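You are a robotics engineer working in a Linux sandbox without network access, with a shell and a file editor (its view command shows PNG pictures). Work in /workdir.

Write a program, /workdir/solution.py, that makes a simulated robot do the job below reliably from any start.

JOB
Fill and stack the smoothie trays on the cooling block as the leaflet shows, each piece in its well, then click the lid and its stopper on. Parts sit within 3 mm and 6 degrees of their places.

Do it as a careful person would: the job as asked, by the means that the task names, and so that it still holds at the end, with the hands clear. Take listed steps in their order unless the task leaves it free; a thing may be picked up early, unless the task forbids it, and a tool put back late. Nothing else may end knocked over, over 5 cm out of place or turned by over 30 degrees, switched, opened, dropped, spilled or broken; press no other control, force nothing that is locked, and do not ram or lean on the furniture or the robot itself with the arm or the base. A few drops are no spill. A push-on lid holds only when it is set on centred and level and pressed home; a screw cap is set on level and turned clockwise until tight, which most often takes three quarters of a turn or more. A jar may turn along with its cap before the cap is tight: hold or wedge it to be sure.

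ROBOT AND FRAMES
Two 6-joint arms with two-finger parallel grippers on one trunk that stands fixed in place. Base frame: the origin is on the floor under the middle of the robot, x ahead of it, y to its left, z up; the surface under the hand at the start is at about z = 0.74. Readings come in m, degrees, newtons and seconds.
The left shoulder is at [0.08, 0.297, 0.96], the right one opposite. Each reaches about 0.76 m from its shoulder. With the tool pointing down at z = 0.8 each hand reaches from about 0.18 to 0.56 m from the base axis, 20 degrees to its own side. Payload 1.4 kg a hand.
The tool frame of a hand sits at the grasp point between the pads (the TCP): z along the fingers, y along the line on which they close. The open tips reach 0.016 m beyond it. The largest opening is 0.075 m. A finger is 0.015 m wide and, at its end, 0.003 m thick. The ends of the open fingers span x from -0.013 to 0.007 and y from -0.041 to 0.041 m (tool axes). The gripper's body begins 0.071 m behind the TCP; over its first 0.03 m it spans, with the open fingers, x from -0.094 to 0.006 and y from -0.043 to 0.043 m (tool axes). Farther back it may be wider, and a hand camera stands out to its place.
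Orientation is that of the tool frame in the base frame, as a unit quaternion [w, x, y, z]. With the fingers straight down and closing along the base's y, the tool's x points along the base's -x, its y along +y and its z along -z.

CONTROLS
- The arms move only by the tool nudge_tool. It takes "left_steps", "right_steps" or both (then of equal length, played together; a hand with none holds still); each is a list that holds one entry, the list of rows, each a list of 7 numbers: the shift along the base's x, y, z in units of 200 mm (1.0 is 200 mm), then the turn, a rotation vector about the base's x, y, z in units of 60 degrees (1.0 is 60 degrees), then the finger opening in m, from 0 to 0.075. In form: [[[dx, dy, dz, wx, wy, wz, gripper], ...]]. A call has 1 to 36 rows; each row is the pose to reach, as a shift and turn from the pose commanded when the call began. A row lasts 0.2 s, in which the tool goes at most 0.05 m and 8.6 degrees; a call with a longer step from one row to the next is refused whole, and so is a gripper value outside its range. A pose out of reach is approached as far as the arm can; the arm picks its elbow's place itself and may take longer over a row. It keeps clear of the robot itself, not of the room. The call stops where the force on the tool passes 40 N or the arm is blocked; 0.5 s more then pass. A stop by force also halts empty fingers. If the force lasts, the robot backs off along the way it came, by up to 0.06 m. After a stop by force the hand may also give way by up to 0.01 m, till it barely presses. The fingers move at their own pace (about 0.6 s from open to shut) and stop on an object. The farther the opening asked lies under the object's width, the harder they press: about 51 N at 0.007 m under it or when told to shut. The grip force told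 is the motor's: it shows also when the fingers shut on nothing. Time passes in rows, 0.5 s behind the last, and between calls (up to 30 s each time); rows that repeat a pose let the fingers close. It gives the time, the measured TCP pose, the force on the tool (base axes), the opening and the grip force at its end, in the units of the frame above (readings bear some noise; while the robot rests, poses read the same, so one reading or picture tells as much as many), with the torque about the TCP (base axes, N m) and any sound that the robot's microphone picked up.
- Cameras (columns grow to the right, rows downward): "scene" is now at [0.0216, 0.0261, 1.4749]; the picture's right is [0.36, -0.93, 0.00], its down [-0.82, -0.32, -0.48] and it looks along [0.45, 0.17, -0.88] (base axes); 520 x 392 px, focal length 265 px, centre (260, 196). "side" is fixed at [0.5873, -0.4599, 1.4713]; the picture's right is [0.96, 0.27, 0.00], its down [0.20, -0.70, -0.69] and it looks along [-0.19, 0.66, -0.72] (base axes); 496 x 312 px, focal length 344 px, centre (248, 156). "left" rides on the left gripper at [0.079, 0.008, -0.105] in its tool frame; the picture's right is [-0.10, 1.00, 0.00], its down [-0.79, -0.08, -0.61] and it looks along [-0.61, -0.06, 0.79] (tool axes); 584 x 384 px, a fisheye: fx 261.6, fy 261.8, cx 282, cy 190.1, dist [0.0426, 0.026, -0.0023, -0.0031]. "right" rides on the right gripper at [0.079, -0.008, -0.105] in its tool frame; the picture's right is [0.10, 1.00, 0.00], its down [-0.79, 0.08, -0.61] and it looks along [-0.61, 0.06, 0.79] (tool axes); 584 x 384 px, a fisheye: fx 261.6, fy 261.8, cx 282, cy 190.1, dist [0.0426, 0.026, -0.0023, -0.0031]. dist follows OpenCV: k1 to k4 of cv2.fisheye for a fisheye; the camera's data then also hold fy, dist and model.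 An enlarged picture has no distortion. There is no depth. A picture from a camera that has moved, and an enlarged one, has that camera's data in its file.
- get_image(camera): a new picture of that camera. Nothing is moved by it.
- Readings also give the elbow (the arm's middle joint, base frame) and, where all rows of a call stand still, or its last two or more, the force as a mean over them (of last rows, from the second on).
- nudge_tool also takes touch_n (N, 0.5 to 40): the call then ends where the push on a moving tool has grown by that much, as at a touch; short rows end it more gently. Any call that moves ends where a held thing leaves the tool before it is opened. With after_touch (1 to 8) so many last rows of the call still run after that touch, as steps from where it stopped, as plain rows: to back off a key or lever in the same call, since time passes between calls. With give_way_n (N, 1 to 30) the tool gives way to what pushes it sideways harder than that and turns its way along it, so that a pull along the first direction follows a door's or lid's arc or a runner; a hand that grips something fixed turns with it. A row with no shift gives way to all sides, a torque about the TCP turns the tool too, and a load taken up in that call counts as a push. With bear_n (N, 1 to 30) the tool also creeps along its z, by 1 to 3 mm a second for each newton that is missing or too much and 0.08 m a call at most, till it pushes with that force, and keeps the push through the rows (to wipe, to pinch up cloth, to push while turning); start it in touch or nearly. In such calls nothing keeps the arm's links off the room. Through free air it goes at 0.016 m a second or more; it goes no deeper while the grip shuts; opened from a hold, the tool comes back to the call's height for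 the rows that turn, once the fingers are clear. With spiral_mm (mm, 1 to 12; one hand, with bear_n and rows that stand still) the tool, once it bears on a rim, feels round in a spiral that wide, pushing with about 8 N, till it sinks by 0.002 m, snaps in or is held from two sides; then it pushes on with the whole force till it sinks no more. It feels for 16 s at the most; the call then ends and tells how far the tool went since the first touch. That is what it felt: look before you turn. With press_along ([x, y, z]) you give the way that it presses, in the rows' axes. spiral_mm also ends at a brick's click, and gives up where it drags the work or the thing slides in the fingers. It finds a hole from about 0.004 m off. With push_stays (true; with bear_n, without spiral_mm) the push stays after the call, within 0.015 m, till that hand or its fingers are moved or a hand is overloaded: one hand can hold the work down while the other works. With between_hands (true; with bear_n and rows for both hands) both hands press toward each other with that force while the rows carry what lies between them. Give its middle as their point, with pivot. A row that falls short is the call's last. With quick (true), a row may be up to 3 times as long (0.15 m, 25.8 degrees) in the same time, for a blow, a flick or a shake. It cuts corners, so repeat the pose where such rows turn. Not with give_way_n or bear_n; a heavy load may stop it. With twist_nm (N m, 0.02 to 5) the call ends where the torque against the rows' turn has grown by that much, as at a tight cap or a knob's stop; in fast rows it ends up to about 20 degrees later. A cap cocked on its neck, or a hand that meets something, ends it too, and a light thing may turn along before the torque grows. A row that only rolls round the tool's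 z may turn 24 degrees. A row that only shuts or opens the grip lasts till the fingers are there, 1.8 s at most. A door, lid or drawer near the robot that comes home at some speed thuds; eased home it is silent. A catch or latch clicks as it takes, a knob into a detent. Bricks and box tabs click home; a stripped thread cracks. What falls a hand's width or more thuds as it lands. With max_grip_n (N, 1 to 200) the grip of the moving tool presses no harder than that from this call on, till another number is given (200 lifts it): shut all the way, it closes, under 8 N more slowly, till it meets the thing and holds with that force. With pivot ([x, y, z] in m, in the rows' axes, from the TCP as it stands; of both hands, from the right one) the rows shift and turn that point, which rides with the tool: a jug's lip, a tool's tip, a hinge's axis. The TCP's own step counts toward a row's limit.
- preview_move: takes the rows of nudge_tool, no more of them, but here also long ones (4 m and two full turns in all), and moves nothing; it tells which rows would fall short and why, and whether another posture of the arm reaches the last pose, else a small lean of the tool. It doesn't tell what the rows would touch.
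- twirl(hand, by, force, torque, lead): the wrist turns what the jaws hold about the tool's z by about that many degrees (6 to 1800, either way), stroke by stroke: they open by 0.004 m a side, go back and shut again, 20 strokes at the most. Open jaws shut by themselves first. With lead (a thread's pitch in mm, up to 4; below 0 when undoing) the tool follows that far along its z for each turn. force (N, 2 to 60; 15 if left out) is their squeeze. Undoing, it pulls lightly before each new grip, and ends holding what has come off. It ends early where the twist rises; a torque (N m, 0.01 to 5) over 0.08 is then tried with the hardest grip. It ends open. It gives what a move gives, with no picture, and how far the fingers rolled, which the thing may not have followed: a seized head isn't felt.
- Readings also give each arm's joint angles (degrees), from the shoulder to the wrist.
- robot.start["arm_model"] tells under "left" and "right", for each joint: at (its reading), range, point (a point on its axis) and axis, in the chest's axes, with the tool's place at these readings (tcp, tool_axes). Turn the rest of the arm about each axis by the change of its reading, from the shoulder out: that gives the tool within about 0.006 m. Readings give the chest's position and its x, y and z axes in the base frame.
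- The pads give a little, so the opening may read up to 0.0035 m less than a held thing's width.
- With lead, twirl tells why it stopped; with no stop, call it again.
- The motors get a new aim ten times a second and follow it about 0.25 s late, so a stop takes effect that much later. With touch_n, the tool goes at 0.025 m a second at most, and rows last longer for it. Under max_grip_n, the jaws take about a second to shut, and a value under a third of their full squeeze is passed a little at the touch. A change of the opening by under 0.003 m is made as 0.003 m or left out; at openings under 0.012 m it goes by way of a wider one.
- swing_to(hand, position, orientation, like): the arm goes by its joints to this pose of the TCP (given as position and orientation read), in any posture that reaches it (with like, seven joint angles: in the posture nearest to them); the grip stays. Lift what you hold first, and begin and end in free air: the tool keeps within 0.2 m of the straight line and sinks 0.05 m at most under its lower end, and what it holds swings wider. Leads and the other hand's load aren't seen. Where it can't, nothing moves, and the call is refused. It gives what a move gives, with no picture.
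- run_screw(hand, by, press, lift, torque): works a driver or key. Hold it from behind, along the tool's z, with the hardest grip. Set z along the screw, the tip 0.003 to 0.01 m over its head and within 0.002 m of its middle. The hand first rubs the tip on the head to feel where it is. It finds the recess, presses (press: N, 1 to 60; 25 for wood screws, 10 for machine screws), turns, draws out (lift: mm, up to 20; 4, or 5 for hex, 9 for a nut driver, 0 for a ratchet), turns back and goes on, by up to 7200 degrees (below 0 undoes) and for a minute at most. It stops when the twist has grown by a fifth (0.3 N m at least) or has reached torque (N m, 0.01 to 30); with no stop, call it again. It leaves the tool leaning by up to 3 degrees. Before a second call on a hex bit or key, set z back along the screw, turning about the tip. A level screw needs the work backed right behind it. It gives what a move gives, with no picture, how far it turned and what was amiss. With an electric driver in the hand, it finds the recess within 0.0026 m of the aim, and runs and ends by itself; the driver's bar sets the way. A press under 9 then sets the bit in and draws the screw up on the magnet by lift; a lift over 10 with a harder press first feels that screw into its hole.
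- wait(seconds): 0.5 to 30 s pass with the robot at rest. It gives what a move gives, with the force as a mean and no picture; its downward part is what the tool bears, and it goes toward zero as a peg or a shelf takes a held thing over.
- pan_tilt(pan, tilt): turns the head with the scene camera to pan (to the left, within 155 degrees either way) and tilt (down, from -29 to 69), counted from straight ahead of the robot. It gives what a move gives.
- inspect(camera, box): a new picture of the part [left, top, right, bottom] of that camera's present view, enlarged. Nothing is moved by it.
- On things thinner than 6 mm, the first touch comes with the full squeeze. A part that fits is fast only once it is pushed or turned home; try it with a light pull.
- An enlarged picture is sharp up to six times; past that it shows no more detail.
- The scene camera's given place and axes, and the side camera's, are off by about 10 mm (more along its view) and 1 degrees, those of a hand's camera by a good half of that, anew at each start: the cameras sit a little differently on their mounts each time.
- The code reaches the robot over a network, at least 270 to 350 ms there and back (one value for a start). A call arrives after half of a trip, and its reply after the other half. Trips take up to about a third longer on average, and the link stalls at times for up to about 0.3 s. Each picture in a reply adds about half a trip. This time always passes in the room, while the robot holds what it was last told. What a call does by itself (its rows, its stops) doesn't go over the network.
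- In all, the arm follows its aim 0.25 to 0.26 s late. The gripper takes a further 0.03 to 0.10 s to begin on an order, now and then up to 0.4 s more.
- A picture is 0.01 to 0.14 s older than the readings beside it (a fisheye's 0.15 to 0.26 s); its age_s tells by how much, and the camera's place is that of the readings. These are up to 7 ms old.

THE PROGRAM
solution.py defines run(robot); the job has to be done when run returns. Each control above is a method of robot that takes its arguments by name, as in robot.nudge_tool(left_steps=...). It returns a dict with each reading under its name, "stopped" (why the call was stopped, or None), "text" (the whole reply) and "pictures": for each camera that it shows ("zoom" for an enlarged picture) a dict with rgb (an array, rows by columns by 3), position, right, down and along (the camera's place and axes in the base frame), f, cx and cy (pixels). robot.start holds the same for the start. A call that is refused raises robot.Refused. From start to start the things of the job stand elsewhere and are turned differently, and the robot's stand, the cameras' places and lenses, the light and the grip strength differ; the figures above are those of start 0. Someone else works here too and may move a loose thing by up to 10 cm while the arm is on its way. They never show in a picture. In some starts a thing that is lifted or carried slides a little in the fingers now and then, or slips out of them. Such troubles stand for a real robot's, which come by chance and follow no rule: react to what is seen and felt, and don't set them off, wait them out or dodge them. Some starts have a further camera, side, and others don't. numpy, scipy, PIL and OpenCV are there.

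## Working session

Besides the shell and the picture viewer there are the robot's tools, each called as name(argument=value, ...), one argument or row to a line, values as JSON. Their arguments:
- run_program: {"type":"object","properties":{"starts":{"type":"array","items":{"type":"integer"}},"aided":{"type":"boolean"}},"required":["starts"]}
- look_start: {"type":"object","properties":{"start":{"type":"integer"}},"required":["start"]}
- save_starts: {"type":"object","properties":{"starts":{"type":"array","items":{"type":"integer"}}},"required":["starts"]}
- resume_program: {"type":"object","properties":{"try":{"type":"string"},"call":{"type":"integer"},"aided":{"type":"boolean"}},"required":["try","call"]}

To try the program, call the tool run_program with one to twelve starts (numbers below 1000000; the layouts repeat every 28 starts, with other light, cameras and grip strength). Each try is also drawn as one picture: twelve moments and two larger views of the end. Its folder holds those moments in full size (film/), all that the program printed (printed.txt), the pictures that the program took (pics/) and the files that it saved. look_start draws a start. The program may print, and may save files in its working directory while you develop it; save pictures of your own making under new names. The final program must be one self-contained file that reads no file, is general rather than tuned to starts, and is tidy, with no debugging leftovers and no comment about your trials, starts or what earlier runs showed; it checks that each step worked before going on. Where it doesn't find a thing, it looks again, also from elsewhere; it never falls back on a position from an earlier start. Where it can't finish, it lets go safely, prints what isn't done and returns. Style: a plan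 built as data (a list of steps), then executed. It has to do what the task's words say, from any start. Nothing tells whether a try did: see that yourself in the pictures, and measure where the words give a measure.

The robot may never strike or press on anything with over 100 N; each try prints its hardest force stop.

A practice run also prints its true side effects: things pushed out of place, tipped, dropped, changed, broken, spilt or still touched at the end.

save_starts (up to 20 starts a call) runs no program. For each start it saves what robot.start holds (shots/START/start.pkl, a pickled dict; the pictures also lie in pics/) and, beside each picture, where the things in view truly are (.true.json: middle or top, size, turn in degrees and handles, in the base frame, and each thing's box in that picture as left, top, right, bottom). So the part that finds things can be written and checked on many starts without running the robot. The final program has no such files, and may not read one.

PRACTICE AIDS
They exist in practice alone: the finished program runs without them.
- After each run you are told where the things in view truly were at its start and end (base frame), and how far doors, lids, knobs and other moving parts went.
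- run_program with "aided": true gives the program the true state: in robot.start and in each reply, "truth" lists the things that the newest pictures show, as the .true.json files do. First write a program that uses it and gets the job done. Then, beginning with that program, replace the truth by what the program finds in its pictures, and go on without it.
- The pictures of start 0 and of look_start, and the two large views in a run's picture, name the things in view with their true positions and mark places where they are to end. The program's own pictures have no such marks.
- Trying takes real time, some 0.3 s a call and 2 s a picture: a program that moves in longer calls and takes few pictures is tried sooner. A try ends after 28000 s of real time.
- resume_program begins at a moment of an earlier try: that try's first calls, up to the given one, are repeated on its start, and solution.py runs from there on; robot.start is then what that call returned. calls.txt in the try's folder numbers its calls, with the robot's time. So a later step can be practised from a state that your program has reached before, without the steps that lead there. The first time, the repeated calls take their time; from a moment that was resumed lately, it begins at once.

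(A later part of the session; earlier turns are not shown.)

```bash
cd /workdir; cat src/d_chain.py src/e_arm.py src/f_room.py
```

```text
# ---------------------------------------------------------------- an arm's links

# Joints: azimuth, shoulder, elbow, wrist, side, roll.
AZIMUTH, SHOULDER, ELBOW, WRIST, SIDE, ROLL = range(6)
LOWEST = np.array([-115, -25, 35, -85, -60, -114]) * DEG
HIGHEST = np.array([115, 85, 165, 85, 60, 114]) * DEG
SPARE = np.array([5, 5, 9, 2.3, 5, 3]) * DEG
ARM_BASES = {"left": (0.06, 0.3, 0.96), "right": (0.06, -0.3, 0.96)}
SHOULDER_OUT, UPPER_ARM, FOREARM, WRIST_LINK, HAND_LINK, TCP_ASIDE = 0.02, 0.264, 0.25224, 0.074, 0.1663, 0.044
FOREARM_BEND = 13.76 * DEG


def forward(joints):
    """Tool poses, from the arm's base, for joint angles."""
    azimuth, shoulder, elbow, wrist, side, roll = np.moveaxis(np.asarray(joints)[..., None], -2, 0)
    pitch = shoulder + elbow + wrist
    links = ((UPPER_ARM, shoulder), (FOREARM, shoulder + elbow - FOREARM_BEND), (WRIST_LINK, pitch))
    reach = SHOULDER_OUT * X + sum(length * (np.sin(angle) * X + np.cos(angle) * Z) for length, angle in links)
    swing = rotation(azimuth * Z)
    axes = swing @ rotation(pitch * Y) @ rotation(-side * X) @ rotation(roll * Z)
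    return frame((swing @ reach[..., None])[..., 0] + axes @ [TCP_ASIDE, 0, HAND_LINK], axes)


def inverse(poses):
    """Joint angles for tool poses; for a pose that is too far, the elbow ends just beyond its limit."""
    axes = poses[..., :3, :3]
    x, y, z = np.moveaxis(poses[..., :3, 3] - axes @ [TCP_ASIDE, 0, HAND_LINK], -1, 0)
    azimuth = np.arctan2(y, x)
    local = rotation(-azimuth[..., None] * Z) @ axes
    pitch = np.arctan2(local[..., 0, 2], local[..., 2, 2]) % (2 * np.pi)
    out, up = np.hypot(x, y) - SHOULDER_OUT - WRIST_LINK * np.sin(pitch), z - WRIST_LINK * np.cos(pitch)
    cosine = (out ** 2 + up ** 2 - UPPER_ARM ** 2 - FOREARM ** 2) / (2 * UPPER_ARM * FOREARM)
    cosine = cosine.clip(-1, np.cos(LOWEST[ELBOW] - FOREARM_BEND - DEG))
    bend = np.arccos(cosine)
    shoulder = np.arctan2(out, up) - np.arctan2(FOREARM * np.sin(bend), UPPER_ARM + FOREARM * cosine)
    elbow = bend + FOREARM_BEND
    return np.stack([azimuth, shoulder, elbow, pitch - shoulder - elbow, np.arcsin(local[..., 1, 2].clip(-1, 1)),
                     np.arctan2(local[..., 1, 0], local[..., 1, 1])], -1)


def joint_margin(joints):
    return np.minimum(joints - LOWEST, HIGHEST - joints).min(-1)


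def raised(joints, heights):
    return inverse(moved(forward(joints), np.multiply.outer(heights, Z))).clip(LOWEST - DEG, HIGHEST + DEG)


def derivative(function, at, step=1e-5):
    here = function(at)
    return here, np.array([function(at + step * axis) - here for axis in np.eye(len(at))]).T / step


class Calibration:
    """Where the tool and its camera truly are for given motor readings, refined by every sighting."""

    # Joint zeros, base shift, base tilt, camera turn about the fingertips, sag of five links.
    TYPICAL = np.r_[[0] * 9, np.array([0, -0.95, 0, 0, 0, 0.45, 0.2, 0.4, 0.73, 0.93]) * DEG]
    SPREAD = np.r_[np.array([1.3, 0.25, 0.25, 2.6, 1.6, 2.6]) * DEG, 0.010, 0.010, 0.002,
                   np.array([0.25, 0.3, 0.25, 0.6, 0.15, 0.15, 0.15, 0.2, 0.2, 0.2]) * DEG]
    SHIFT_PER_WRIST_ZERO = 0.26

    def __init__(self, base, mount):
        self.base, self.mount = frame(base), mount
        self.values, self.covariance = self.TYPICAL.copy(), np.diag(self.SPREAD ** 2)

    def stand(self, values):
        return moved(self.base, values[6:9] + self.SHIFT_PER_WRIST_ZERO * values[WRIST] * X, (*values[9:11], 0))

    @staticmethod
    def deviation(joints, values):
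        _, shoulder, elbow, wrist, side, _ = np.moveaxis(joints, -1, 0)
        forearm, pitch, sag = np.sin(shoulder + elbow - FOREARM_BEND), shoulder + elbow + wrist, values[14:]
        return values[:6] + np.stack([0 * side, sag[0] * np.sin(shoulder) + sag[1] * forearm, sag[2] * forearm,
                                      sag[3] * np.sin(pitch), sag[4] * np.sin(side) * np.cos(pitch), 0 * side], -1)

    def tool(self, joints, values=None):
        values = self.values if values is None else values
        return self.stand(values) @ forward(joints + self.deviation(joints, values))

    def camera(self, joints, values=None):
        values = self.values if values is None else values
        return self.tool(joints, values) @ frame(TIPS, rotation(values[11:14])) @ frame(-TIPS) @ self.mount

    def joints(self, poses):
        true = inverse(inv(self.stand(self.values)) @ poses)
        return true - self.deviation(true - self.values[:6], self.values)

    def learn(self, joints, seen, known, covariance):
        """Take in that a thing whose pose is known was seen so from the camera. False if that can't be."""
        def mismatch(values):
            return np.concatenate(difference(self.camera(joints, values) @ seen, known))

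        values = self.values
        for _ in range(3):
            residual, jacobian = derivative(mismatch, values)
            residual = residual + jacobian @ (self.values - values)
            weight = inv(jacobian @ self.covariance @ jacobian.T + covariance)
            gain = self.covariance @ jacobian.T @ weight
            values = self.values - gain @ residual
        if residual @ weight @ residual > 30:
            return False
        self.values, self.covariance = values, self.covariance - gain @ jacobian @ self.covariance
        return True



# ---------------------------------------------------------------- cameras and arms

class Camera:
    """Takes enlarged pictures of given places."""

    def __init__(self, robot, name):
        self.robot, self.name, self.lens = robot, name, robot.start["pictures"][name]
        self.fisheye, self.cast = self.lens.get("model") == "fisheye", np.array([-0.055, 0.04])

    def pixels(self, local):
        lens, off_axis = self.lens, norm(local[:, :2], axis=1, keepdims=True) + 1e-9
        angle = np.arctan2(off_axis, local[:, 2:]).clip(0, 1.4)
        if self.fisheye:
            radius = angle * (1 + sum(k * angle ** (2 * n + 2) for n, k in enumerate(lens["dist"])))
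        else:
            radius = np.tan(angle)
        return local[:, :2] / off_axis * radius * lens["f"] + [lens["cx"], lens["cy"]]

    def enlarge(self, pose, window):
        return View(self.robot.inspect(camera=self.name, box=[int(v) for v in window])["pictures"]["zoom"], pose, self.cast)

    def look(self, pose, points):
        """A picture that shows some points; of a fisheye's field only the middle enlarges well."""
        size = np.array(self.lens["rgb"].shape[1::-1])
        span = np.minimum(size, size.min() - 8) if self.fisheye else size
        low, high = (size - span) / 2, (size + span) / 2
        pixels = self.pixels(transform(inv(pose), points)).clip(low, high)
        half = np.clip((np.ptp(pixels, axis=0) / span).max(), size[0] / span[0] / 6, 1) * span / 2
        middle = np.clip((pixels.min(0) + pixels.max(0)) / 2, low + half, high - half)
        return self.enlarge(pose, [*(middle - half), *(middle + half)])


class Arm:
    """One arm: moves in joint space against the joints' friction, and knows where its hand and camera are."""

    DROOP = np.array([0, -0.18, -0.12, 0, 0, 0]) * DEG
    BACKLASH = np.array([0.18, 0.09, 0, 0, 0.08, 0.05]) * DEG
    STIFFNESS = np.array([80, 80, 80, 10, 10, 10])
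    PARKED = {"left": np.array([110, 5, 100, 75, 0, 0]) * DEG, "right": np.array([-100, 5, 100, 75, 0, 0]) * DEG}

    def __init__(self, robot, side):
        self.robot, self.side, self.camera = robot, side, Camera(robot, side)
        self.links, self.clicked = np.zeros(6), False
        self.read(robot.start)
        self.aim, self.anchored, self.opening = self.motors, False, WIDEST
        self.calibration = Calibration(ARM_BASES[side], inv(self.reading) @ camera_pose(self.camera.lens))

    def read(self, reply):
        w, *xyz = reply[f"{self.side}_orientation"]
        self.reading = frame(reply[f"{self.side}_position"], Rotation.from_quat([*xyz, w]).as_matrix())
        angles, mirror = reply[f"{self.side}_joint angles"], 1 if self.side == "left" else -1
        self.motors = np.array([-mirror * angles[0], angles[1], angles[3], angles[4],
                                mirror * (angles[5] - 90), -mirror * angles[6]]) * DEG
        self.links = np.clip(self.links, self.motors - self.BACKLASH, self.motors + self.BACKLASH)
        self.gap, self.grip_force = reply[f"{self.side}_finger_gap"], reply[f"{self.side}_finger_force"]
        self.clicked |= any(sound in str(reply.get("heard")) for sound in ("snap", "click"))
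        return reply

    @staticmethod
    def friction(joints):
        """How far each joint's aim has to lead it; the shoulder's share grows with its load."""
        load = np.sin(joints[..., SHOULDER, None]).clip(0) * (np.arange(6) == SHOULDER)
        return (np.array([0.34, 0.75, 0.80, 0.73, 0.72, 0.69]) + 1.0 * load) * DEG

    @property
    def tool(self):
        return self.calibration.tool(self.links)

    def look(self, points):
        view = self.camera.look(self.calibration.camera(self.links), points)
        fingers = view.cover(finger_solids(self.gap) + [PALM], self.tool)
        view.hidden = ndimage.binary_dilation(fingers, iterations=int(0.0008 * view.scale(self.tool[:3, 3])) + 2)
        return view

    def find_mount(self):
        """Find where the camera sits on the hand from the outline of the fingers."""
        view = self.camera.enlarge(self.calibration.mount, (182, 90, 382, 290))
        fingers = Shape("dark", 0.05, finger_solids(self.gap, FINGER[:3]), roughness=0.00025)
        starts = frame(np.vstack([0 * X, 0.008 * np.eye(3), -0.008 * np.eye(3)]))
        found = max((fit([view], fingers, start, freedom(0.008, 0.6, 0.6), 0.016) for start in starts), key=support_of)
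        self.calibration.mount = inv(found.pose) @ self.calibration.mount

    def anchor(self):
        """Command the present pose outright, so that the commanded pose is known again."""
        pose = frame(ARM_BASES[self.side]) @ forward(self.motors)
        x, y, z, w = Rotation.from_matrix(pose[:3, :3]).as_quat().tolist()
        reply = self.robot.swing_to(hand=self.side, position=pose[:3, 3].tolist(), orientation=[w, x, y, z])
        self.aim, self.anchored = self.motors, not reply["stopped"]
        self.read(reply)

    def back_off(self):
        """After a stop, lift the hand off whatever it met and anchor it anew."""
        homeward = unit((ARM_BASES[self.side] - self.reading[:3, 3]) * [1, 1, 0])
        for shift in (0.025 * Z, 0.025 * (Z + homeward), 0.025 * (Z - homeward)):
            if not self.anchored:
                self.nudge(np.outer([0.3, 0.7, 1, 1], shift), np.zeros((4, 3)))
                with suppress(self.robot.Refused):
                    self.anchor()

    def nudge(self, shifts, spins, **options):
        rows = np.c_[np.divide(shifts, 0.2), np.divide(spins, 60 * DEG), [self.opening] * len(shifts)]
        return self.read(self.robot.nudge_tool(**{f"{self.side}_steps": [rows.tolist()]}, **options))

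    def send(self, aims, hold=4, **options):
        """Command a run of joint aims, split into rows of allowed length, and let the arm come to rest."""
        rows = [self.aim]
        for aim in np.clip(aims, LOWEST - SPARE, HIGHEST + SPARE):
            shift, spin = difference(forward(aim), forward(rows[-1]))
            rows += list(np.linspace(rows[-1], aim, int(max(norm(shift) / 0.048, norm(spin) / (8.3 * DEG))) + 2)[1:])
        rows = np.array(rows[1:] + rows[-1:] * hold)
        for first in range(0, len(rows), 36):
            batch = rows[first:first + 36]
            reply = self.nudge(*difference(forward(batch), forward(self.aim)), **options)
            self.aim = batch[-1]
            if reply["stopped"] or "out of reach" in reply["text"]:
                self.anchored = False
                raise Setback(f"the {self.side} arm did not get there: {reply['stopped'] or 'out of reach'}")
        return reply

    def rest(self, hold=1, **options):
        """Aim every joint at where it stands, so that it neither pushes nor creeps."""
        return self.send([self.motors + self.DROOP if self.anchored else self.aim], hold, **options)

    def follow(self, path, **options):
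        """Run through joint waypoints, each joint led by its friction and the slower wrist joints a row ahead."""
        path = np.vstack([self.motors, path])
        ahead = np.vstack([path[1:], path[-1]])
        heading = ahead - np.vstack([path[0], path[:-1]])
        aims = np.hstack([path[:, :WRIST], ahead[:, WRIST:]])
        lead = self.friction(path) * np.tanh(heading / (0.03 * DEG))
        lead[:2, SHOULDER] *= 1.3
        return self.send(aims + self.DROOP + lead, **options)

    def without_shoulder(self, joints, target, point, radius=0.02):
        """Joint angles that bring a point of the tool to its target while the shoulder, which moves in jerks, stays."""
        joints, free = joints.copy(), np.arange(6) != SHOULDER
        for _ in range(3):
            poses = self.calibration.tool(joints + 1e-5 * np.eye(7, 6, -1))
            errors = np.hstack(difference(poses @ frame(point), target @ frame(point))) * [1, 1, 1, 0.025, 0.025, radius]
            joints[free] -= np.linalg.lstsq((errors[1:] - errors[0])[free].T / 1e-5, errors[0], rcond=None)[0]
        return joints.clip(LOWEST - SPARE + DEG, HIGHEST + SPARE - DEG)

    def settle(self, target, point, tolerance, rounds, radius=0.02):
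        """Creep, joint by joint, until a point of the tool is within tolerance of its target. Returns the miss."""
        lead = self.friction(self.motors)
        for attempt in range(rounds + 1):
            wanted = self.without_shoulder(self.links, target, point, radius)
            poses = self.calibration.tool(np.vstack([self.links + np.diag(wanted - self.links), wanted]))
            errors = np.hstack(difference(poses @ frame(point), self.tool @ frame(point)))
            *misses, miss = norm(errors * [1, 1, 0.6, 0.02, 0.02, radius], axis=1)
            if miss < tolerance or attempt == rounds:
                return miss
            way = np.sign(wanted - self.links) * (np.array(misses) >= min(0.55 * tolerance, max(misses)))
            goal = np.where(way, wanted + way * self.BACKLASH, self.motors)
            shares = np.linspace(0, 1, int(miss / 0.0015) + 2)[1:, None]
            shares = np.where(np.arange(6) < WRIST, shares, np.minimum(shares + shares[0], 1))
            self.send(self.motors + shares * (goal - self.motors) + way * lead + self.DROOP)
            lead = np.clip(lead + 0.35 * way * (goal - self.motors), 0, 3 * self.friction(goal))

    def glide(self, path, pace, **options):
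        """Follow a fine path at the given metres per row, starting and ending gently."""
        path = np.vstack([self.motors, path])
        shifts, spins = difference(forward(path[1:]), forward(path[:-1]))
        rows = np.r_[0, np.cumsum(np.maximum(norm(shifts, axis=1) / pace, norm(spins, axis=1) / (7 * DEG)) + 1e-9)]
        count = int(rows[-1] + 2.5)
< truncated lines 273-351 >
...0.003]
                centre = near.mean(0) if len(near) else centre
            if len(near) < 10 or view.shows(view.project(around(centre, 0.012))).mean() < shown:
                continue
            along = np.linalg.eigh(np.cov(near[:, :2].T))[1][:, 1]
            pose = level(centre - Z * np.vstack(shape.solids)[:, 2].mean(), np.arctan2(along[1], along[0]))
            covered = view.cover(shape.solids, pose)
            nearby = (norm(patch - centre, axis=1) < shape.radius + 0.008).sum()
            overlap = (covered & like).sum() / (nearby + (covered & ~like).sum())
            if overlap > 0.25:
                found.append(Thing(kind, pose, overlap))
    return found


def distinct(things):
    kept = []
    for thing in sorted(things, key=support_of, reverse=True):
        if all(norm(thing.place - other.place) > 0.019 for other in kept):
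            kept.append(thing)
    return kept


def spotted(view, thing):
    """Where a view shows a small part near its supposed place, if it does."""
    middle = thing.place[2] + np.vstack(SHAPES[thing.kind].solids)[:, 2].mean()
    near = [other for other in small_things(view, [thing.kind], middle, 0.55) if norm(other.place - thing.place) < 0.021]
    return distinct(near)[0].place if near else None


def drop_of(kind, poses):
    """How far a part's lowest point lies under its origin."""
    return -(poses[..., 2, :3] @ np.vstack(BODIES[kind]).T).min(-1)


def around(place, radius):
    return circle(radius, 0, count=12)[0] + place


def resting_pose(views, thing, floors):
    """Fit a small part, lying flat on one of the floors if the pictures allow that, else toppled or leaning."""
    kind, shape = thing.kind, SHAPES[thing.kind]

    def best(places, turns, floors, loose, reach):
        starts = [frame(views[0].on_plane(views[0].project(place), floor + drop_of(kind, axes)), axes[:3, :3])
                  for place, axes, floor in product(places, turns, floors)]
        return max((fit(views, shape, start, loose, reach, slack=0.003) for start in starts), key=support_of)

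    upright = turn(Z, yaw_of(thing.pose))
    flat = best([thing.place], [upright], floors, freedom(0.01, 0.3, 20, 0.002 if kind == "stopper" else 0.0007), 0.008)
    if flat.support > (0.66 if len(floors) == 1 else 0.72):
        return flat
    places = [thing.place, flat.pose[:3, 3]]
    sides = [upright @ turn(Z, yaw * DEG) @ turn(X, tilt * DEG)
             for yaw, tilt in product(range(0, 360, 24 if kind in ROUND else 180), TOPPLED_REST[kind])]
    toppled = best(places, sides, [np.mean(floors)], freedom(0.005, 3, 15, 0.001 + np.std(floors)), 0.006)
    slopes = upright @ frame(axes=rotation([0 * X, *around(0, 25 * DEG)[::3]]))
    leaning = best(places[1:], [*slopes, thing.pose, toppled.pose], [min(floors) + 0.002], freedom(0.005, 12, 20, 0.003), 0.005)
    doubts = [(flat, 0), (toppled, 0.045), (leaning, 0.16 if len(floors) == 1 else 0.07)]
    return max(doubts, key=lambda entry: entry[0].support - entry[1])[0]


def holder_in(view, board):
    """The stopper's wooden ring, told from the wooden board by its dark hole."""
    cell = 0.001
    rgb, points = from_above(view, board[:3, 3], 0.17, BOARD_Z + 0.008, cell)
    radii = norm(np.mgrid[-13:14, -13:14], axis=0)
    ring = ((radii > 6.5) & (radii < 10.8)).astype(np.float32)
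    match = np.pad(cv2.matchTemplate(rgb.mean(-1), ring, cv2.TM_CCOEFF_NORMED), 13)
    match *= cv2.blur(view.likeness(rgb, "wood"), (15, 15)) > 0.5
    best = np.unravel_index(match.argmax(), match.shape)
    return [Thing("holder", level(points[best] - 0.004 * Z), match[best])] if match[best] > 0.45 else []


def corner_heights(pose):
    return transform(pose, box((*-RIM_HALF, 0), (*RIM_HALF, 0)))[..., 2]


def nested(thing, base):
    """Whether a tray or the lid lies level in the rim of the part below it."""
    offset = inv(base.pose @ frame(RISE[thing.kind] * Z)) @ thing.pose
    return np.abs(corner_heights(offset)).max() < 0.0025 and norm(offset[:2, 3]) < 0.12


class Room:
    """What stands where on the table, as the head camera sees it."""

    def __init__(self, robot):
        self.robot, self.camera = robot, Camera(robot, "scene")
        self.things, self.stacked = [], ["block"]
        self.board, self.table_edge, self.overview, self.stack_view = None, 0.0, None, None
        self.misalignment, self.half_righted = np.eye(4), []
        self.turn_head(*HEAD_POSES[0])

    def turn_head(self, pan, tilt):
        self.robot.pan_tilt(pan=pan, tilt=tilt)
        self.head = camera_pose(self.robot.get_image(camera="scene")["pictures"]["scene"])

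    @property
    def eye(self):
        return self.head @ self.misalignment

    def look(self, points):
        return self.camera.look(self.eye, points)

    def all(self, *kinds):
        return [thing for thing in self.things if thing.kind in kinds]

    def the(self, kind):
        if not self.all(kind):
            raise Setback(f"the {kind} is not in sight")
        return self.all(kind)[0]

    @property
    def top(self):
        return self.the(self.stacked[-1])

    def level_camera(self):
        """Correct the camera's height and tilt so that the rims lie level at their known heights."""
        rims = self.all("block", *TRAYS)
        corners = transform(np.array([rim.pose for rim in rims]), box((*-RIM_HALF, 0), (*RIM_HALF, 0)))
        heights = np.array([[USUAL_TOP[rim.kind]] for rim in rims])

        def correction(values):
            return moved(self.eye, values[0] * Z, (*values[1:], 0)) @ inv(self.eye)

        def errors(values):
            return (transform(correction(values), corners)[..., 2] - heights).ravel() / 0.0005

        values = np.zeros(3)
        for loss in ("soft_l1", "cauchy"):
            values = least_squares(errors, values, loss=loss, x_scale=0.01).x
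        self.misalignment = inv(self.head) @ correction(values) @ self.eye
        self.things = []

    def flat_guesses(self, kind, view):
        """Rough poses for the block, a tray or the lid, the likeliest first."""
        stack_z = USUAL_TOP["block"] + sum(RISE[part] for part in {kind, *self.stacked})
        guesses = []
        for z in {stack_z} if kind in self.stacked else {stack_z, USUAL_TOP[kind]}:
            if kind == "lid":
                guesses += lid_guesses(view, (0.45, 0.1), 0.5, z)
            else:
                depth = BLOCK_HEIGHT if kind == "block" else TRAY_HEIGHT
                guesses += [match_box(view, pixels, z, depth)[0] for pixels in blobs(view.mask(SHAPES[kind].colour))[:2]]
        rough = [fit([view], SHAPES[kind], guess, freedom(0.01, 1.5, 5, 0.006), 0.012) for guess in guesses]
        return [found.pose for found in sorted(rough, key=support_of, reverse=True)]

    def find_flat(self, kind, view):
        """Find the block, a tray or the lid in a view, and refine it in a closer one unless it stands as before."""
        shape, known = SHAPES[kind], self.all(kind)
        if known and known[0].support:
            again = fit([view], shape, known[0].pose, freedom(0.003, 0.1, 2, 0.0003), 0.004)
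            shift, spin = difference(again.pose, known[0].pose)
            if again.support > 0.3 and norm(shift) + shape.radius * norm(spin) < 0.0015:
                return known
        for guess in self.flat_guesses(kind, view)[:2]:
            close = self.look(around(guess[:3, 3], 0.125))
            found = fit([close], shape, guess, freedom(0.01, 3, 3, 0.015), 0.008)
            for spin in around(0, 14 * DEG)[::3] @ guess[:3, :3].T:
                if found.support < 0.55:
                    leaning = fit([close], shape, moved(guess, spin=spin), freedom(0.02, 10, 8), 0.02)
                    found = max(found, leaning, key=support_of)
            if found.support > 0.4:
                half_turn = any(found.pose[:3, 0] @ thing.pose[:3, 0] < 0 for thing in known)
                return [Thing(kind, found.pose @ turn(Z, np.pi * half_turn), found.support)]
        return []

    def find_board(self):
        """The pose of the board that holds the pieces, and the table's near edge."""
        rgb, points = from_above(self.overview, (0.5, 0.0), 0.45, BOARD_Z, 0.003)
        wood = ndimage.binary_closing(self.overview.likeness(rgb, "wood") > 0.5)
        patches = [patch for patch in blobs(wood) if len(patch) > 2000]
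        if patches:
            patch = min(patches, key=lambda patch: patch[:, 1].mean())
            centre, sides, degrees = cv2.minAreaRect(points[patch[:, 1], patch[:, 0], :2].astype(np.float32))
            if self.board is None or norm(np.sort(sides)[::-1] - 2 * BOARD_HALF) < 0.012:
                self.board = level((*centre, BOARD_Z), (degrees + 90 * (sides[0] < sides[1])) * DEG)
        if self.board is None:
            raise Setback("the board with the pieces is not in sight")
        if not self.table_edge:
            xs, (x, y) = points[0, :, 0], self.board[:2, 3]
            brightness = np.median(rgb[np.abs(points[:, 0, 1] - y) < 0.25].mean(-1), 0)
            dark = brightness < 0.6 * np.median(brightness[xs > x])
            self.table_edge = xs[dark & (xs < x - BOARD_HALF[0] - 0.02)].max(initial=PLATE_EDGE)

    def floors(self, place):
        """The heights of the surfaces that a small part at this place may rest on."""
        heights = [TABLE_Z]
        slabs = [(self.board, BOARD_HALF, 0)] + [(thing.pose, RIM_HALF, FLOOR_Z[thing.kind]) for thing in self.all(*FLOOR_Z)]
        slabs += [(lid.pose, -0.015, KNOB_HEIGHT - 0.003) for lid in self.all("lid")]
        for pose, half, floor in slabs:
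            local = transform(inv(pose), place)[:2]
            inside = (half - np.abs(local)).min()
            if inside > -0.035:
                heights = heights * int(inside < 0.015) + [transform(pose, (*local, floor))[2]]
        return heights

    def top_up(self, pose):
        """Of a piece's two look-alike poses the one whose top faces up or, if it is toppled, the way that it fell."""
        fall = self.board[:3, :2] @ (transform(inv(self.board), pose[:3, 3])[:2] / BOARD_HALF) ** 5
        for place, way in self.half_righted:
            fall = way if norm(place - pose[:3, 3]) < 0.03 else fall
        return pose @ turn(X, np.pi * (pose[:3, 2] @ (fall if tilt_of(pose) > TOPPLED else Z) < 0))

    def find_small(self, view):
        """The small parts in a view, other than those on the stack."""
        top, hidden = self.top, view.hidden
        view.hidden = (hidden | view.cover(LEAFLET, frame(self.board[:3, 3]))
                       | view.cover([box((*-RIM_HALF - 0.002, TABLE_Z - top.place[2]), (*RIM_HALF + 0.002, 0))], top.pose))
        found, view.hidden = small_things(view, SMALL, BOARD_Z + 0.008), hidden
        for thing in found:
            height = np.mean(self.floors(thing.place)).clip(0, BOARD_Z + LID_HEIGHT) + drop_of(thing.kind, thing.pose)
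            thing.pose[:3, 3] = view.on_plane(view.project(thing.place), height)
        return [thing for thing in found if thing.place[0] > self.table_edge + 0.004]

    def find_on_stack(self):
        """Measure the top of the stack closely, and find the small parts that lie on it."""
        top = self.top
        view = self.stack_view = self.look(around(top.place - 0.01 * Z, 0.115))
        top.pose = fit([view], SHAPES[top.kind], top.pose, freedom(0.003, 1, 2), 0.004).pose
        view.hidden = ~view.cover([box((*-RIM_HALF + WALL, 0), (*RIM_HALF - WALL, 0))], top.pose)
        kinds = {"block": (), "lid": ("stopper",)}.get(top.kind, PIECES)
        return small_things(view, kinds, top.place[2] + FLOOR_Z[top.kind] + 0.009)

    def on_stack(self, thing):
        local = transform(inv(self.top.pose), thing.place)
        return (np.abs(local[:2]) < RIM_HALF).all() and local[2] > WELL_FLOOR_Z

    def sits(self, kind, seat, leeway=1.0):
        """Whether a piece of this kind lies flat in its seat on top of the stack; in doubt a closer look decides."""
        def fits(view):
            found = fit([view], SHAPES[kind], seat, freedom(0.004, 0.3, 10, 0.0003), 0.005)
            shift, spin = np.divide(difference(found.pose, seat), leeway)
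            return found.support > 0.38 / leeway and norm(shift) < 0.0026 and (kind in ROUND or abs(spin[2]) < 8 * DEG)

        there = any(norm(thing.place - seat[:3, 3]) < 0.012 for thing in self.all(kind))
        return there and (fits(self.stack_view) or fits(self.look(around(seat[:3, 3], 0.03))))

    def follow_stack(self):
        """Find the top of the stack again, and move along with it what is known to lie on it."""
        top = self.top
        for found in self.find_flat(top.kind, self.look(around(top.place, 0.25))):
            motion = found.pose @ inv(top.pose)
            for thing in list(filter(self.on_stack, self.things)):
                thing.pose = motion @ thing.pose

    def survey_flats(self):
        """Find the trays, the lid and the top of the stack; the arms have to be out of the way."""
        view = self.overview = self.look(box((0.24, -0.4, TABLE_Z), (0.75, 0.84, BOARD_Z + TRAY_HEIGHT)))
        if self.board is None:
            tones = chroma(from_above(view, (0.55, 0.1), 0.3, TABLE_Z, 0.01)[0]).reshape(-1, 2)
            view.cast = self.camera.cast = commonest_tone(tones, view.cast)
        self.find_board()
        view.hidden = view.cover(LEAFLET[3:], frame(self.board[:3, 3]))
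        flats = [thing for kind in RISE if kind not in self.stacked for thing in self.find_flat(kind, view)]
        top = self.all(self.stacked[-1])
        over = [thing for thing, base in product(flats, top) if norm(thing.place - base.place) < 0.1]
        if over and nested(over[0], top[0]):
            self.stacked.append(over[0].kind)
            self.things = flats
        else:
            self.things = flats + (top if over else self.find_flat(self.stacked[-1], view))

    def survey_small(self):
        """Find the pieces, the stopper and its holder."""
        found = self.find_small(self.overview)
        for thing in found:
            thing.support *= 0.6
        for ahead in (-0.09, 0.11):
            view = self.look(box((-0.13, -0.2, 0), (0.13, 0.2, 0)) + self.board[:3, 3] + ahead * X)
            found += self.find_small(view) + holder_in(view, self.board)
        self.things += distinct([thing for thing in found + self.find_on_stack() if thing.support > 0.35])

    def search(self, kind):
        """Look for a part all over the table, patch by patch and with the head turned other ways."""
        found = []
        for pan, tilt in HEAD_POSES[::-1]:
            self.turn_head(pan, tilt)
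            for left, top in product((0, 150, 300), (30, 180)) if kind in SMALL else ():
                found += self.find_small(self.camera.enlarge(self.eye, (left, top, left + 220, top + 166)))
            if kind not in SMALL:
                found += self.find_flat(kind, self.camera.enlarge(self.eye, (0, 0, 520, 392)))
        return distinct([thing for thing in found if thing.kind == kind and thing.support > SURE])
```

```bash
cd /workdir; cat src/g_plan.py
```

```text
# ---------------------------------------------------------------- keeping clear and choosing grips

def hand_points(opening):
    """Points on the fingers, palm, camera and wrist, in the tool frame."""
    rails = [[(row[x], side * (opening / 2 + row[y]), row[0]) for row in FINGER]
             for x, y, side in product((1, 2), (3, 4), (1, -1))]
    heights = np.array([0.016, 0.012, 0.007, 0.002, -0.004, -0.01, -0.017, -0.025, -0.034, -0.044, -0.051, -0.058])
    fingers = np.array([[np.interp(-heights, -FINGER[:, 0], column) for column in np.transpose(rail)] for rail in rails])
    fingers = np.concatenate([fingers, (fingers[2:4] + fingers[6:8]) / 2]).transpose(0, 2, 1).reshape(-1, 3)
    palm = list(product(np.linspace(-0.097, 0.01, 6), np.linspace(-0.05, 0.05, 5), [-0.053]))
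    camera = lathe([(0.0, -0.092), (0.021, -0.098), (0.026, -0.115)], 8) + 0.079 * X
    wrist = lathe([(0.032, -0.11), (0.035, -0.16), (0.05, -0.2)], 8) - TCP_ASIDE * X
    return np.vstack([fingers, palm, PALM, camera, wrist, [(0.035, 0, -0.11)]])


class Terrain:
    """A height map of everything that a hand must keep clear of, widened by several margins."""

    CELL, CORNER, CELLS = 0.0015, np.array([0.1, -0.55]), (560, 960)
    PENALTIES = {0.0015: 30, 0.003: 2.5, 0.006: 0.8, 0.012: 0.25}

    def __init__(self, room, without=None):
        self.heights, self.eye = np.full(self.CELLS, TABLE_Z, np.float32), room.eye[:3, 3]
        solids = [PLATE, transform(room.board, rectangle(BOARD_HALF, 0.011, 0)[0])]
        solids += [strip + room.board[:3, 3] for strip in LEAFLET]
        solids += [transform(thing.pose, solid) for thing in room.things if thing is not without for solid in BODIES[thing.kind]]
        for solid in sorted(solids, key=lambda solid: solid[:, 2].max()):
            outline = np.round((solid[:, :2] - self.CORNER) / self.CELL)[:, ::-1].astype(np.int32)
            cv2.fillConvexPoly(self.heights, cv2.convexHull(outline), float(max(solid[:, 2].max(), TABLE_Z)))
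        self.widened = []
        for margin in self.PENALTIES:
            cells = round(margin / self.CELL)
            disc = norm(np.mgrid[-cells:cells + 1, -cells:cells + 1], axis=0) < cells - 0.2
            self.widened.append(cv2.dilate(self.heights, disc.astype(np.uint8)).ravel())

    def cells(self, points):
        cells = ((points[..., :2] - self.CORNER) / self.CELL + 0.5).astype(int).clip(0, np.subtract(self.CELLS, 1))
        return cells @ [self.CELLS[1], 1]

    def crowding(self, poses, points):
        """A penalty for each pose that grows as the points come near things."""
        points = transform(poses, points)
        cells = self.cells(points)
        depths = [(heights[cells] - points[..., 2]).max(-1) for heights in self.widened]
        return sum(penalty * np.clip((depth + 0.002) / 0.003, 0, 1) for penalty, depth in zip(self.PENALTIES.values(), depths))

    def free_spots(self, spots, radius):
        """Those of some places that the head sees and around which the table or the board is bare, at that height."""
        cells = self.cells(spots[:, None] + np.vstack([around(0, reach) for reach in np.linspace(0, radius, 4)]))
        low, high = self.heights.ravel()[cells].min(1), self.widened[-1][cells].max(1)
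        spots = np.c_[spots[:, :2], high][(high < low + 0.001) & (high < BOARD_Z + 0.001)]
        rays = spots + np.multiply.outer(np.linspace(0.01, 0.25, 25), self.eye - spots) + around(0, 0.012)[::3, None, None]
        return spots[(self.widened[-1][self.cells(rays)] < rays[..., 2]).all((0, 1))]

    def lift_needed(self, poses, points):
        points = transform(poses, points)
        return (self.widened[-1][self.cells(points)] - points[..., 2]).max(-1)


Grip = namedtuple("Grip", "width opening force point")
GRIPS = {
    "banana": Grip(0.031, 0.011, 1.0, 0.0115 * Z),
    "apricot": Grip(0.031, 0.011, 4.0, 0.012 * Z),
    "date": Grip(0.020, 0.0116, 1.0, 0.012 * Z),
    "nut": Grip(0.020, 0.011, 4.0, 0.012 * Z),
    "stopper": Grip(0.014, 0.016, 45, 0.011 * Z),
    "lid": Grip(2 * KNOB_RADIUS, 0.016, 45, 0.0105 * Z),
    **dict.fromkeys(TRAYS, Grip(WALL, 0.019, 45, 0.006 * Z)),
}
LONG_WIDTH, OVER_RIDGE = 0.040, 0.002
STEEPEST = 43 * DEG
LEAN_RANGE = (-40 * DEG, 26 * DEG)
RELAY_COST, BLOCKED_COST = 5.0, 25.0


def holds(thing):
    """Ways to hold a thing from above: tool poses in its frame, the widths gripped and how much each is disliked."""
    kind, width = thing.kind, GRIPS[thing.kind].width
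    if kind in TRAYS:
        spots = [(level((along, side * (RIM_HALF[1] - WALL / 2), -0.009)), width, 250 * along ** 2)
                 for side in (1, -1) for along in (-0.06, -0.03, 0, 0.03, 0.06)]
        spots += [(level((side * (RIM_HALF[0] - WALL / 2), along, -0.009), np.pi / 2), width, 0.5 + 250 * along ** 2)
                  for side in (1, -1) for along in (-0.03, 0, 0.03)]
    elif kind in ROUND or kind == "lid":
        height = {"stopper": 0.011, "lid": 0.008}.get(kind, 0)
        spots = [(level(height * Z, yaw), width, 0) for yaw in np.arange(0, 180, 15) * DEG]
    else:
        spots = [(np.eye(4), width, 0), (turn(Z, np.pi / 2), LONG_WIDTH, 0.7)]
        spots += [(turn(X, roll * DEG), 0.017, 1.0) for roll in (-120, -60, 60, 120) if tilt_of(thing.pose) > TOPPLED]
    skews = np.array([0, -10, 10, -20, 20, -28, 28] if kind in TRAYS else [0, -8, 8] if kind in PIECES else [0]) * DEG
    index, half_turn, skew, lean = np.array(list(product(range(len(spots)), (0, np.pi), skews, np.arange(0, 360, 7.5) * DEG))).T
    places, widths, dislikes = (np.array(column)[index.astype(int)] for column in zip(*spots))
    axes = places @ turn(Z, half_turn)
    taken, held = (axes @ turn(X, angle) @ turn(Y, np.pi - lean) for angle in (skew, skew * (kind not in TRAYS)))
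    up = (thing.pose @ taken)[:, 2]
    offset = frame(-GRIPS[kind].point + 0.004 * up[:, :1] * X - np.abs(up[:, 1:2]) * widths[:, None] * 0.3 * Z)
    if kind in PIECES and thing.place[2] > USUAL_TOP["block"] or kind == "stopper" and tilt_of(thing.pose) > TOPPLED:
        offset = offset @ frame(OVER_RIDGE * up[:, :3])
    keep = -up[:, 2] > np.cos(STEEPEST)
    dislikes = dislikes + (skew != 0) * 1.0 + 5 * np.abs(skew)
    return (taken @ offset)[keep], (held @ offset)[keep], widths[keep], dislikes[keep]


def pose_costs(arm, terrain, poses, opening):
    """How awkward each tool pose is: its lean, a stretched arm, nearness to limits and to things, and a blocked view."""
    joints = arm.calibration.joints(poses)
    margin = joint_margin(joints)
    costs = np.where(margin > 0, (tilt_of(poses) / (30 * DEG)) ** 2 + 3 * np.exp(-margin.clip(0) / (5 * DEG)), np.inf)
    sight = np.linspace(0.5 * TIPS, arm.calibration.mount[:3, 3], 12)[4:]
    reachable = np.isfinite(costs)
    _, first, back = np.unique(poses[reachable].round(4) + 0.0, axis=0, return_index=True, return_inverse=True)
    crowding = [terrain.crowding(batch, hand_points(opening)) + 0.05 * terrain.crowding(batch, sight)
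                for batch in np.array_split(poses[reachable][first], len(first) // 500 + 1)]
    costs[reachable] += np.concatenate(crowding)[back.ravel()]
    costs += 0.05 * joints[..., ROLL] ** 2 + 3.5 * np.exp((LOWEST - joints)[..., ELBOW] / (16 * DEG))
    return np.where(costs < BLOCKED_COST, costs, np.inf)


def turned_copies(kind, pose):
    """The poses in which a part looks the same."""
    return pose @ turn(Z, np.arange(0, 360, 15 if kind in ROUND else 180) * DEG)


@dataclass(eq=False)
class Grasp:
    """pose: the tool's as it takes the thing; hold: the same in the thing's frame; direct: it can go to its seat so."""
    cost: float
    arm: Arm
    thing: Thing
    pose: np.ndarray
    hold: np.ndarray
    width: float
    direct: bool

    @property
    def point(self):
        """Where the thing's origin is in the tool frame."""
        return inv(self.hold)[:3, 3]

    @property
    def opening(self):
        return self.width + GRIPS[self.thing.kind].opening

    @property
    def load(self):
        return transform(inv(self.hold), np.vstack(BODIES[self.thing.kind]))


def best_grasp(arm, terrain, thing, seat, failed=(), near=None, loyalty=1):
    """The best way for an arm to take a thing: for carrying it to its seat if that can be, else for setting it down."""
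    taken, held, widths, costs = holds(thing)
    poses, onward = thing.pose @ taken, np.full(len(taken), np.inf)
    for width in set(widths):
        rows = widths == width
        costs[rows] += pose_costs(arm, terrain, poses[rows], width + GRIPS[thing.kind].opening)
        rows &= costs < costs.min() + 12
        if rows.any() and seat is not None and not (thing.kind in PIECES and tilt_of(thing.pose) > TOPPLED):
            goals = turned_copies(thing.kind, seat) @ held[rows, None]
            onward[rows] = 1.5 * pose_costs(arm, terrain, goals, width + GRIPS[thing.kind].opening).min(1)
    for pose in failed:
        shifts, spins = difference(poses, pose)
        costs += 1.5 * (norm(shifts, axis=1) < 0.02) * np.exp(-(norm(spins, axis=1) / (30 * DEG)) ** 2)
    if near is not None:
        shifts, spins = difference(poses, near)
        costs += loyalty * (np.tanh(norm(shifts, axis=1) / 0.1) + np.tanh(norm(spins, axis=1) / (20 * DEG)))
    upright = np.arctan2(held[:, 2, 0], -held[:, 2, 2])
    relay = RELAY_COST + np.minimum(7 * np.abs(upright - upright.clip(*LEAN_RANGE)) + 12 * np.abs(held[:, 2, 1]), 11)
    if thing.kind not in PIECES:
        relay = relay + (RELAY_COST if thing.kind == "stopper" else np.inf)
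    if arm.side == "left" and tilt_of(thing.pose) < 10 * DEG:
        relay = relay + 2 * RELAY_COST
    best = np.argmin(costs + np.minimum(onward, relay))
    return Grasp(costs[best] + min(onward[best], relay[best]), arm, thing, poses[best], held[best], widths[best],
                 onward[best] < relay[best])


def relay_poses(grasp, room):
    """Poses in which a piece can be set down for the left arm, upright or nearer to that, and a cost for each."""
    kind, up, terrain = grasp.thing.kind, grasp.thing.pose[2, :3], Terrain(room)
    grid = np.array(list(product(np.arange(room.table_edge + 0.07, 0.52, 0.012), np.arange(-0.16, 0.3, 0.012), [0])))
    spots, costs = [], []
    for radius, cramped in ((0.042, 0), (0.03, 1), (0.02, 3)):
        free = terrain.free_spots(grid, radius)
        awkward = sum(((norm((free - ARM_BASES[side])[:, :2], axis=1) - 0.43) / 0.08) ** 2 for side in {"left", grasp.arm.side})
        awkward = awkward + 1.5 * (free[:, 2] > TABLE_Z + 0.005) * (kind in ("banana", "nut"))
        awkward = awkward + 2 * np.exp((0.14 - norm((free - room.top.place)[:, :2], axis=1)) / 0.04)
        for index in np.argsort(awkward):
            if len(spots) < 5 + 2 * cramped and all(norm(free[index] - spot) > 0.03 for spot in spots):
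                spots, costs = [*spots, free[index]], [*costs, awkward[index] + cramped]
    leans = [lean * DEG for lean in (0, 15, 30, 42, 60)[:4 if kind in ROUND else 5] if not lean or up[2] < np.cos((lean + 30) * DEG)]
    leans += [np.arccos(up[2])] * int(up[2] < np.cos(15 * DEG))
    index, lean, yaw = np.reshape(list(product(range(len(spots)), leans, np.arange(0, 360, 15) * DEG)), (-1, 3)).T
    if not len(index):
        raise Setback(f"there is no room to set the {kind} down")
    poses = turn(Z, yaw) @ turn(unit(np.cross(up, Z)), lean)
    poses[:, :3, 3] = np.array(spots)[index.astype(int)] + drop_of(kind, poses)[:, None] * Z
    facing_the_arm = (unit((poses[:, :3, 3] - ARM_BASES["left"])[:, :2]) * poses[:, :2, 2]).sum(1) ** 2
    no_gain = (lean > 0) & (np.cos(lean) < up[2] + 0.01)
    unsteady = np.minimum((lean / (22 if kind in ROUND else 12) / DEG) ** 2, 6) + lean
    return poses, np.array(costs)[index.astype(int)] + unsteady + 8 * no_gain + 2 * facing_the_arm


Step = namedtuple("Step", "action part onto well")


def seat_of(step, base):
    """Where a step's part belongs, for the pose of what it goes onto."""
    if step.well:
        return base @ frame((*WELLS[step.well], WELL_FLOOR_Z + drop_of(step.part, np.eye(4))))
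    return base @ frame(RISE.get(step.part, KNOB_HEIGHT) * Z)
```

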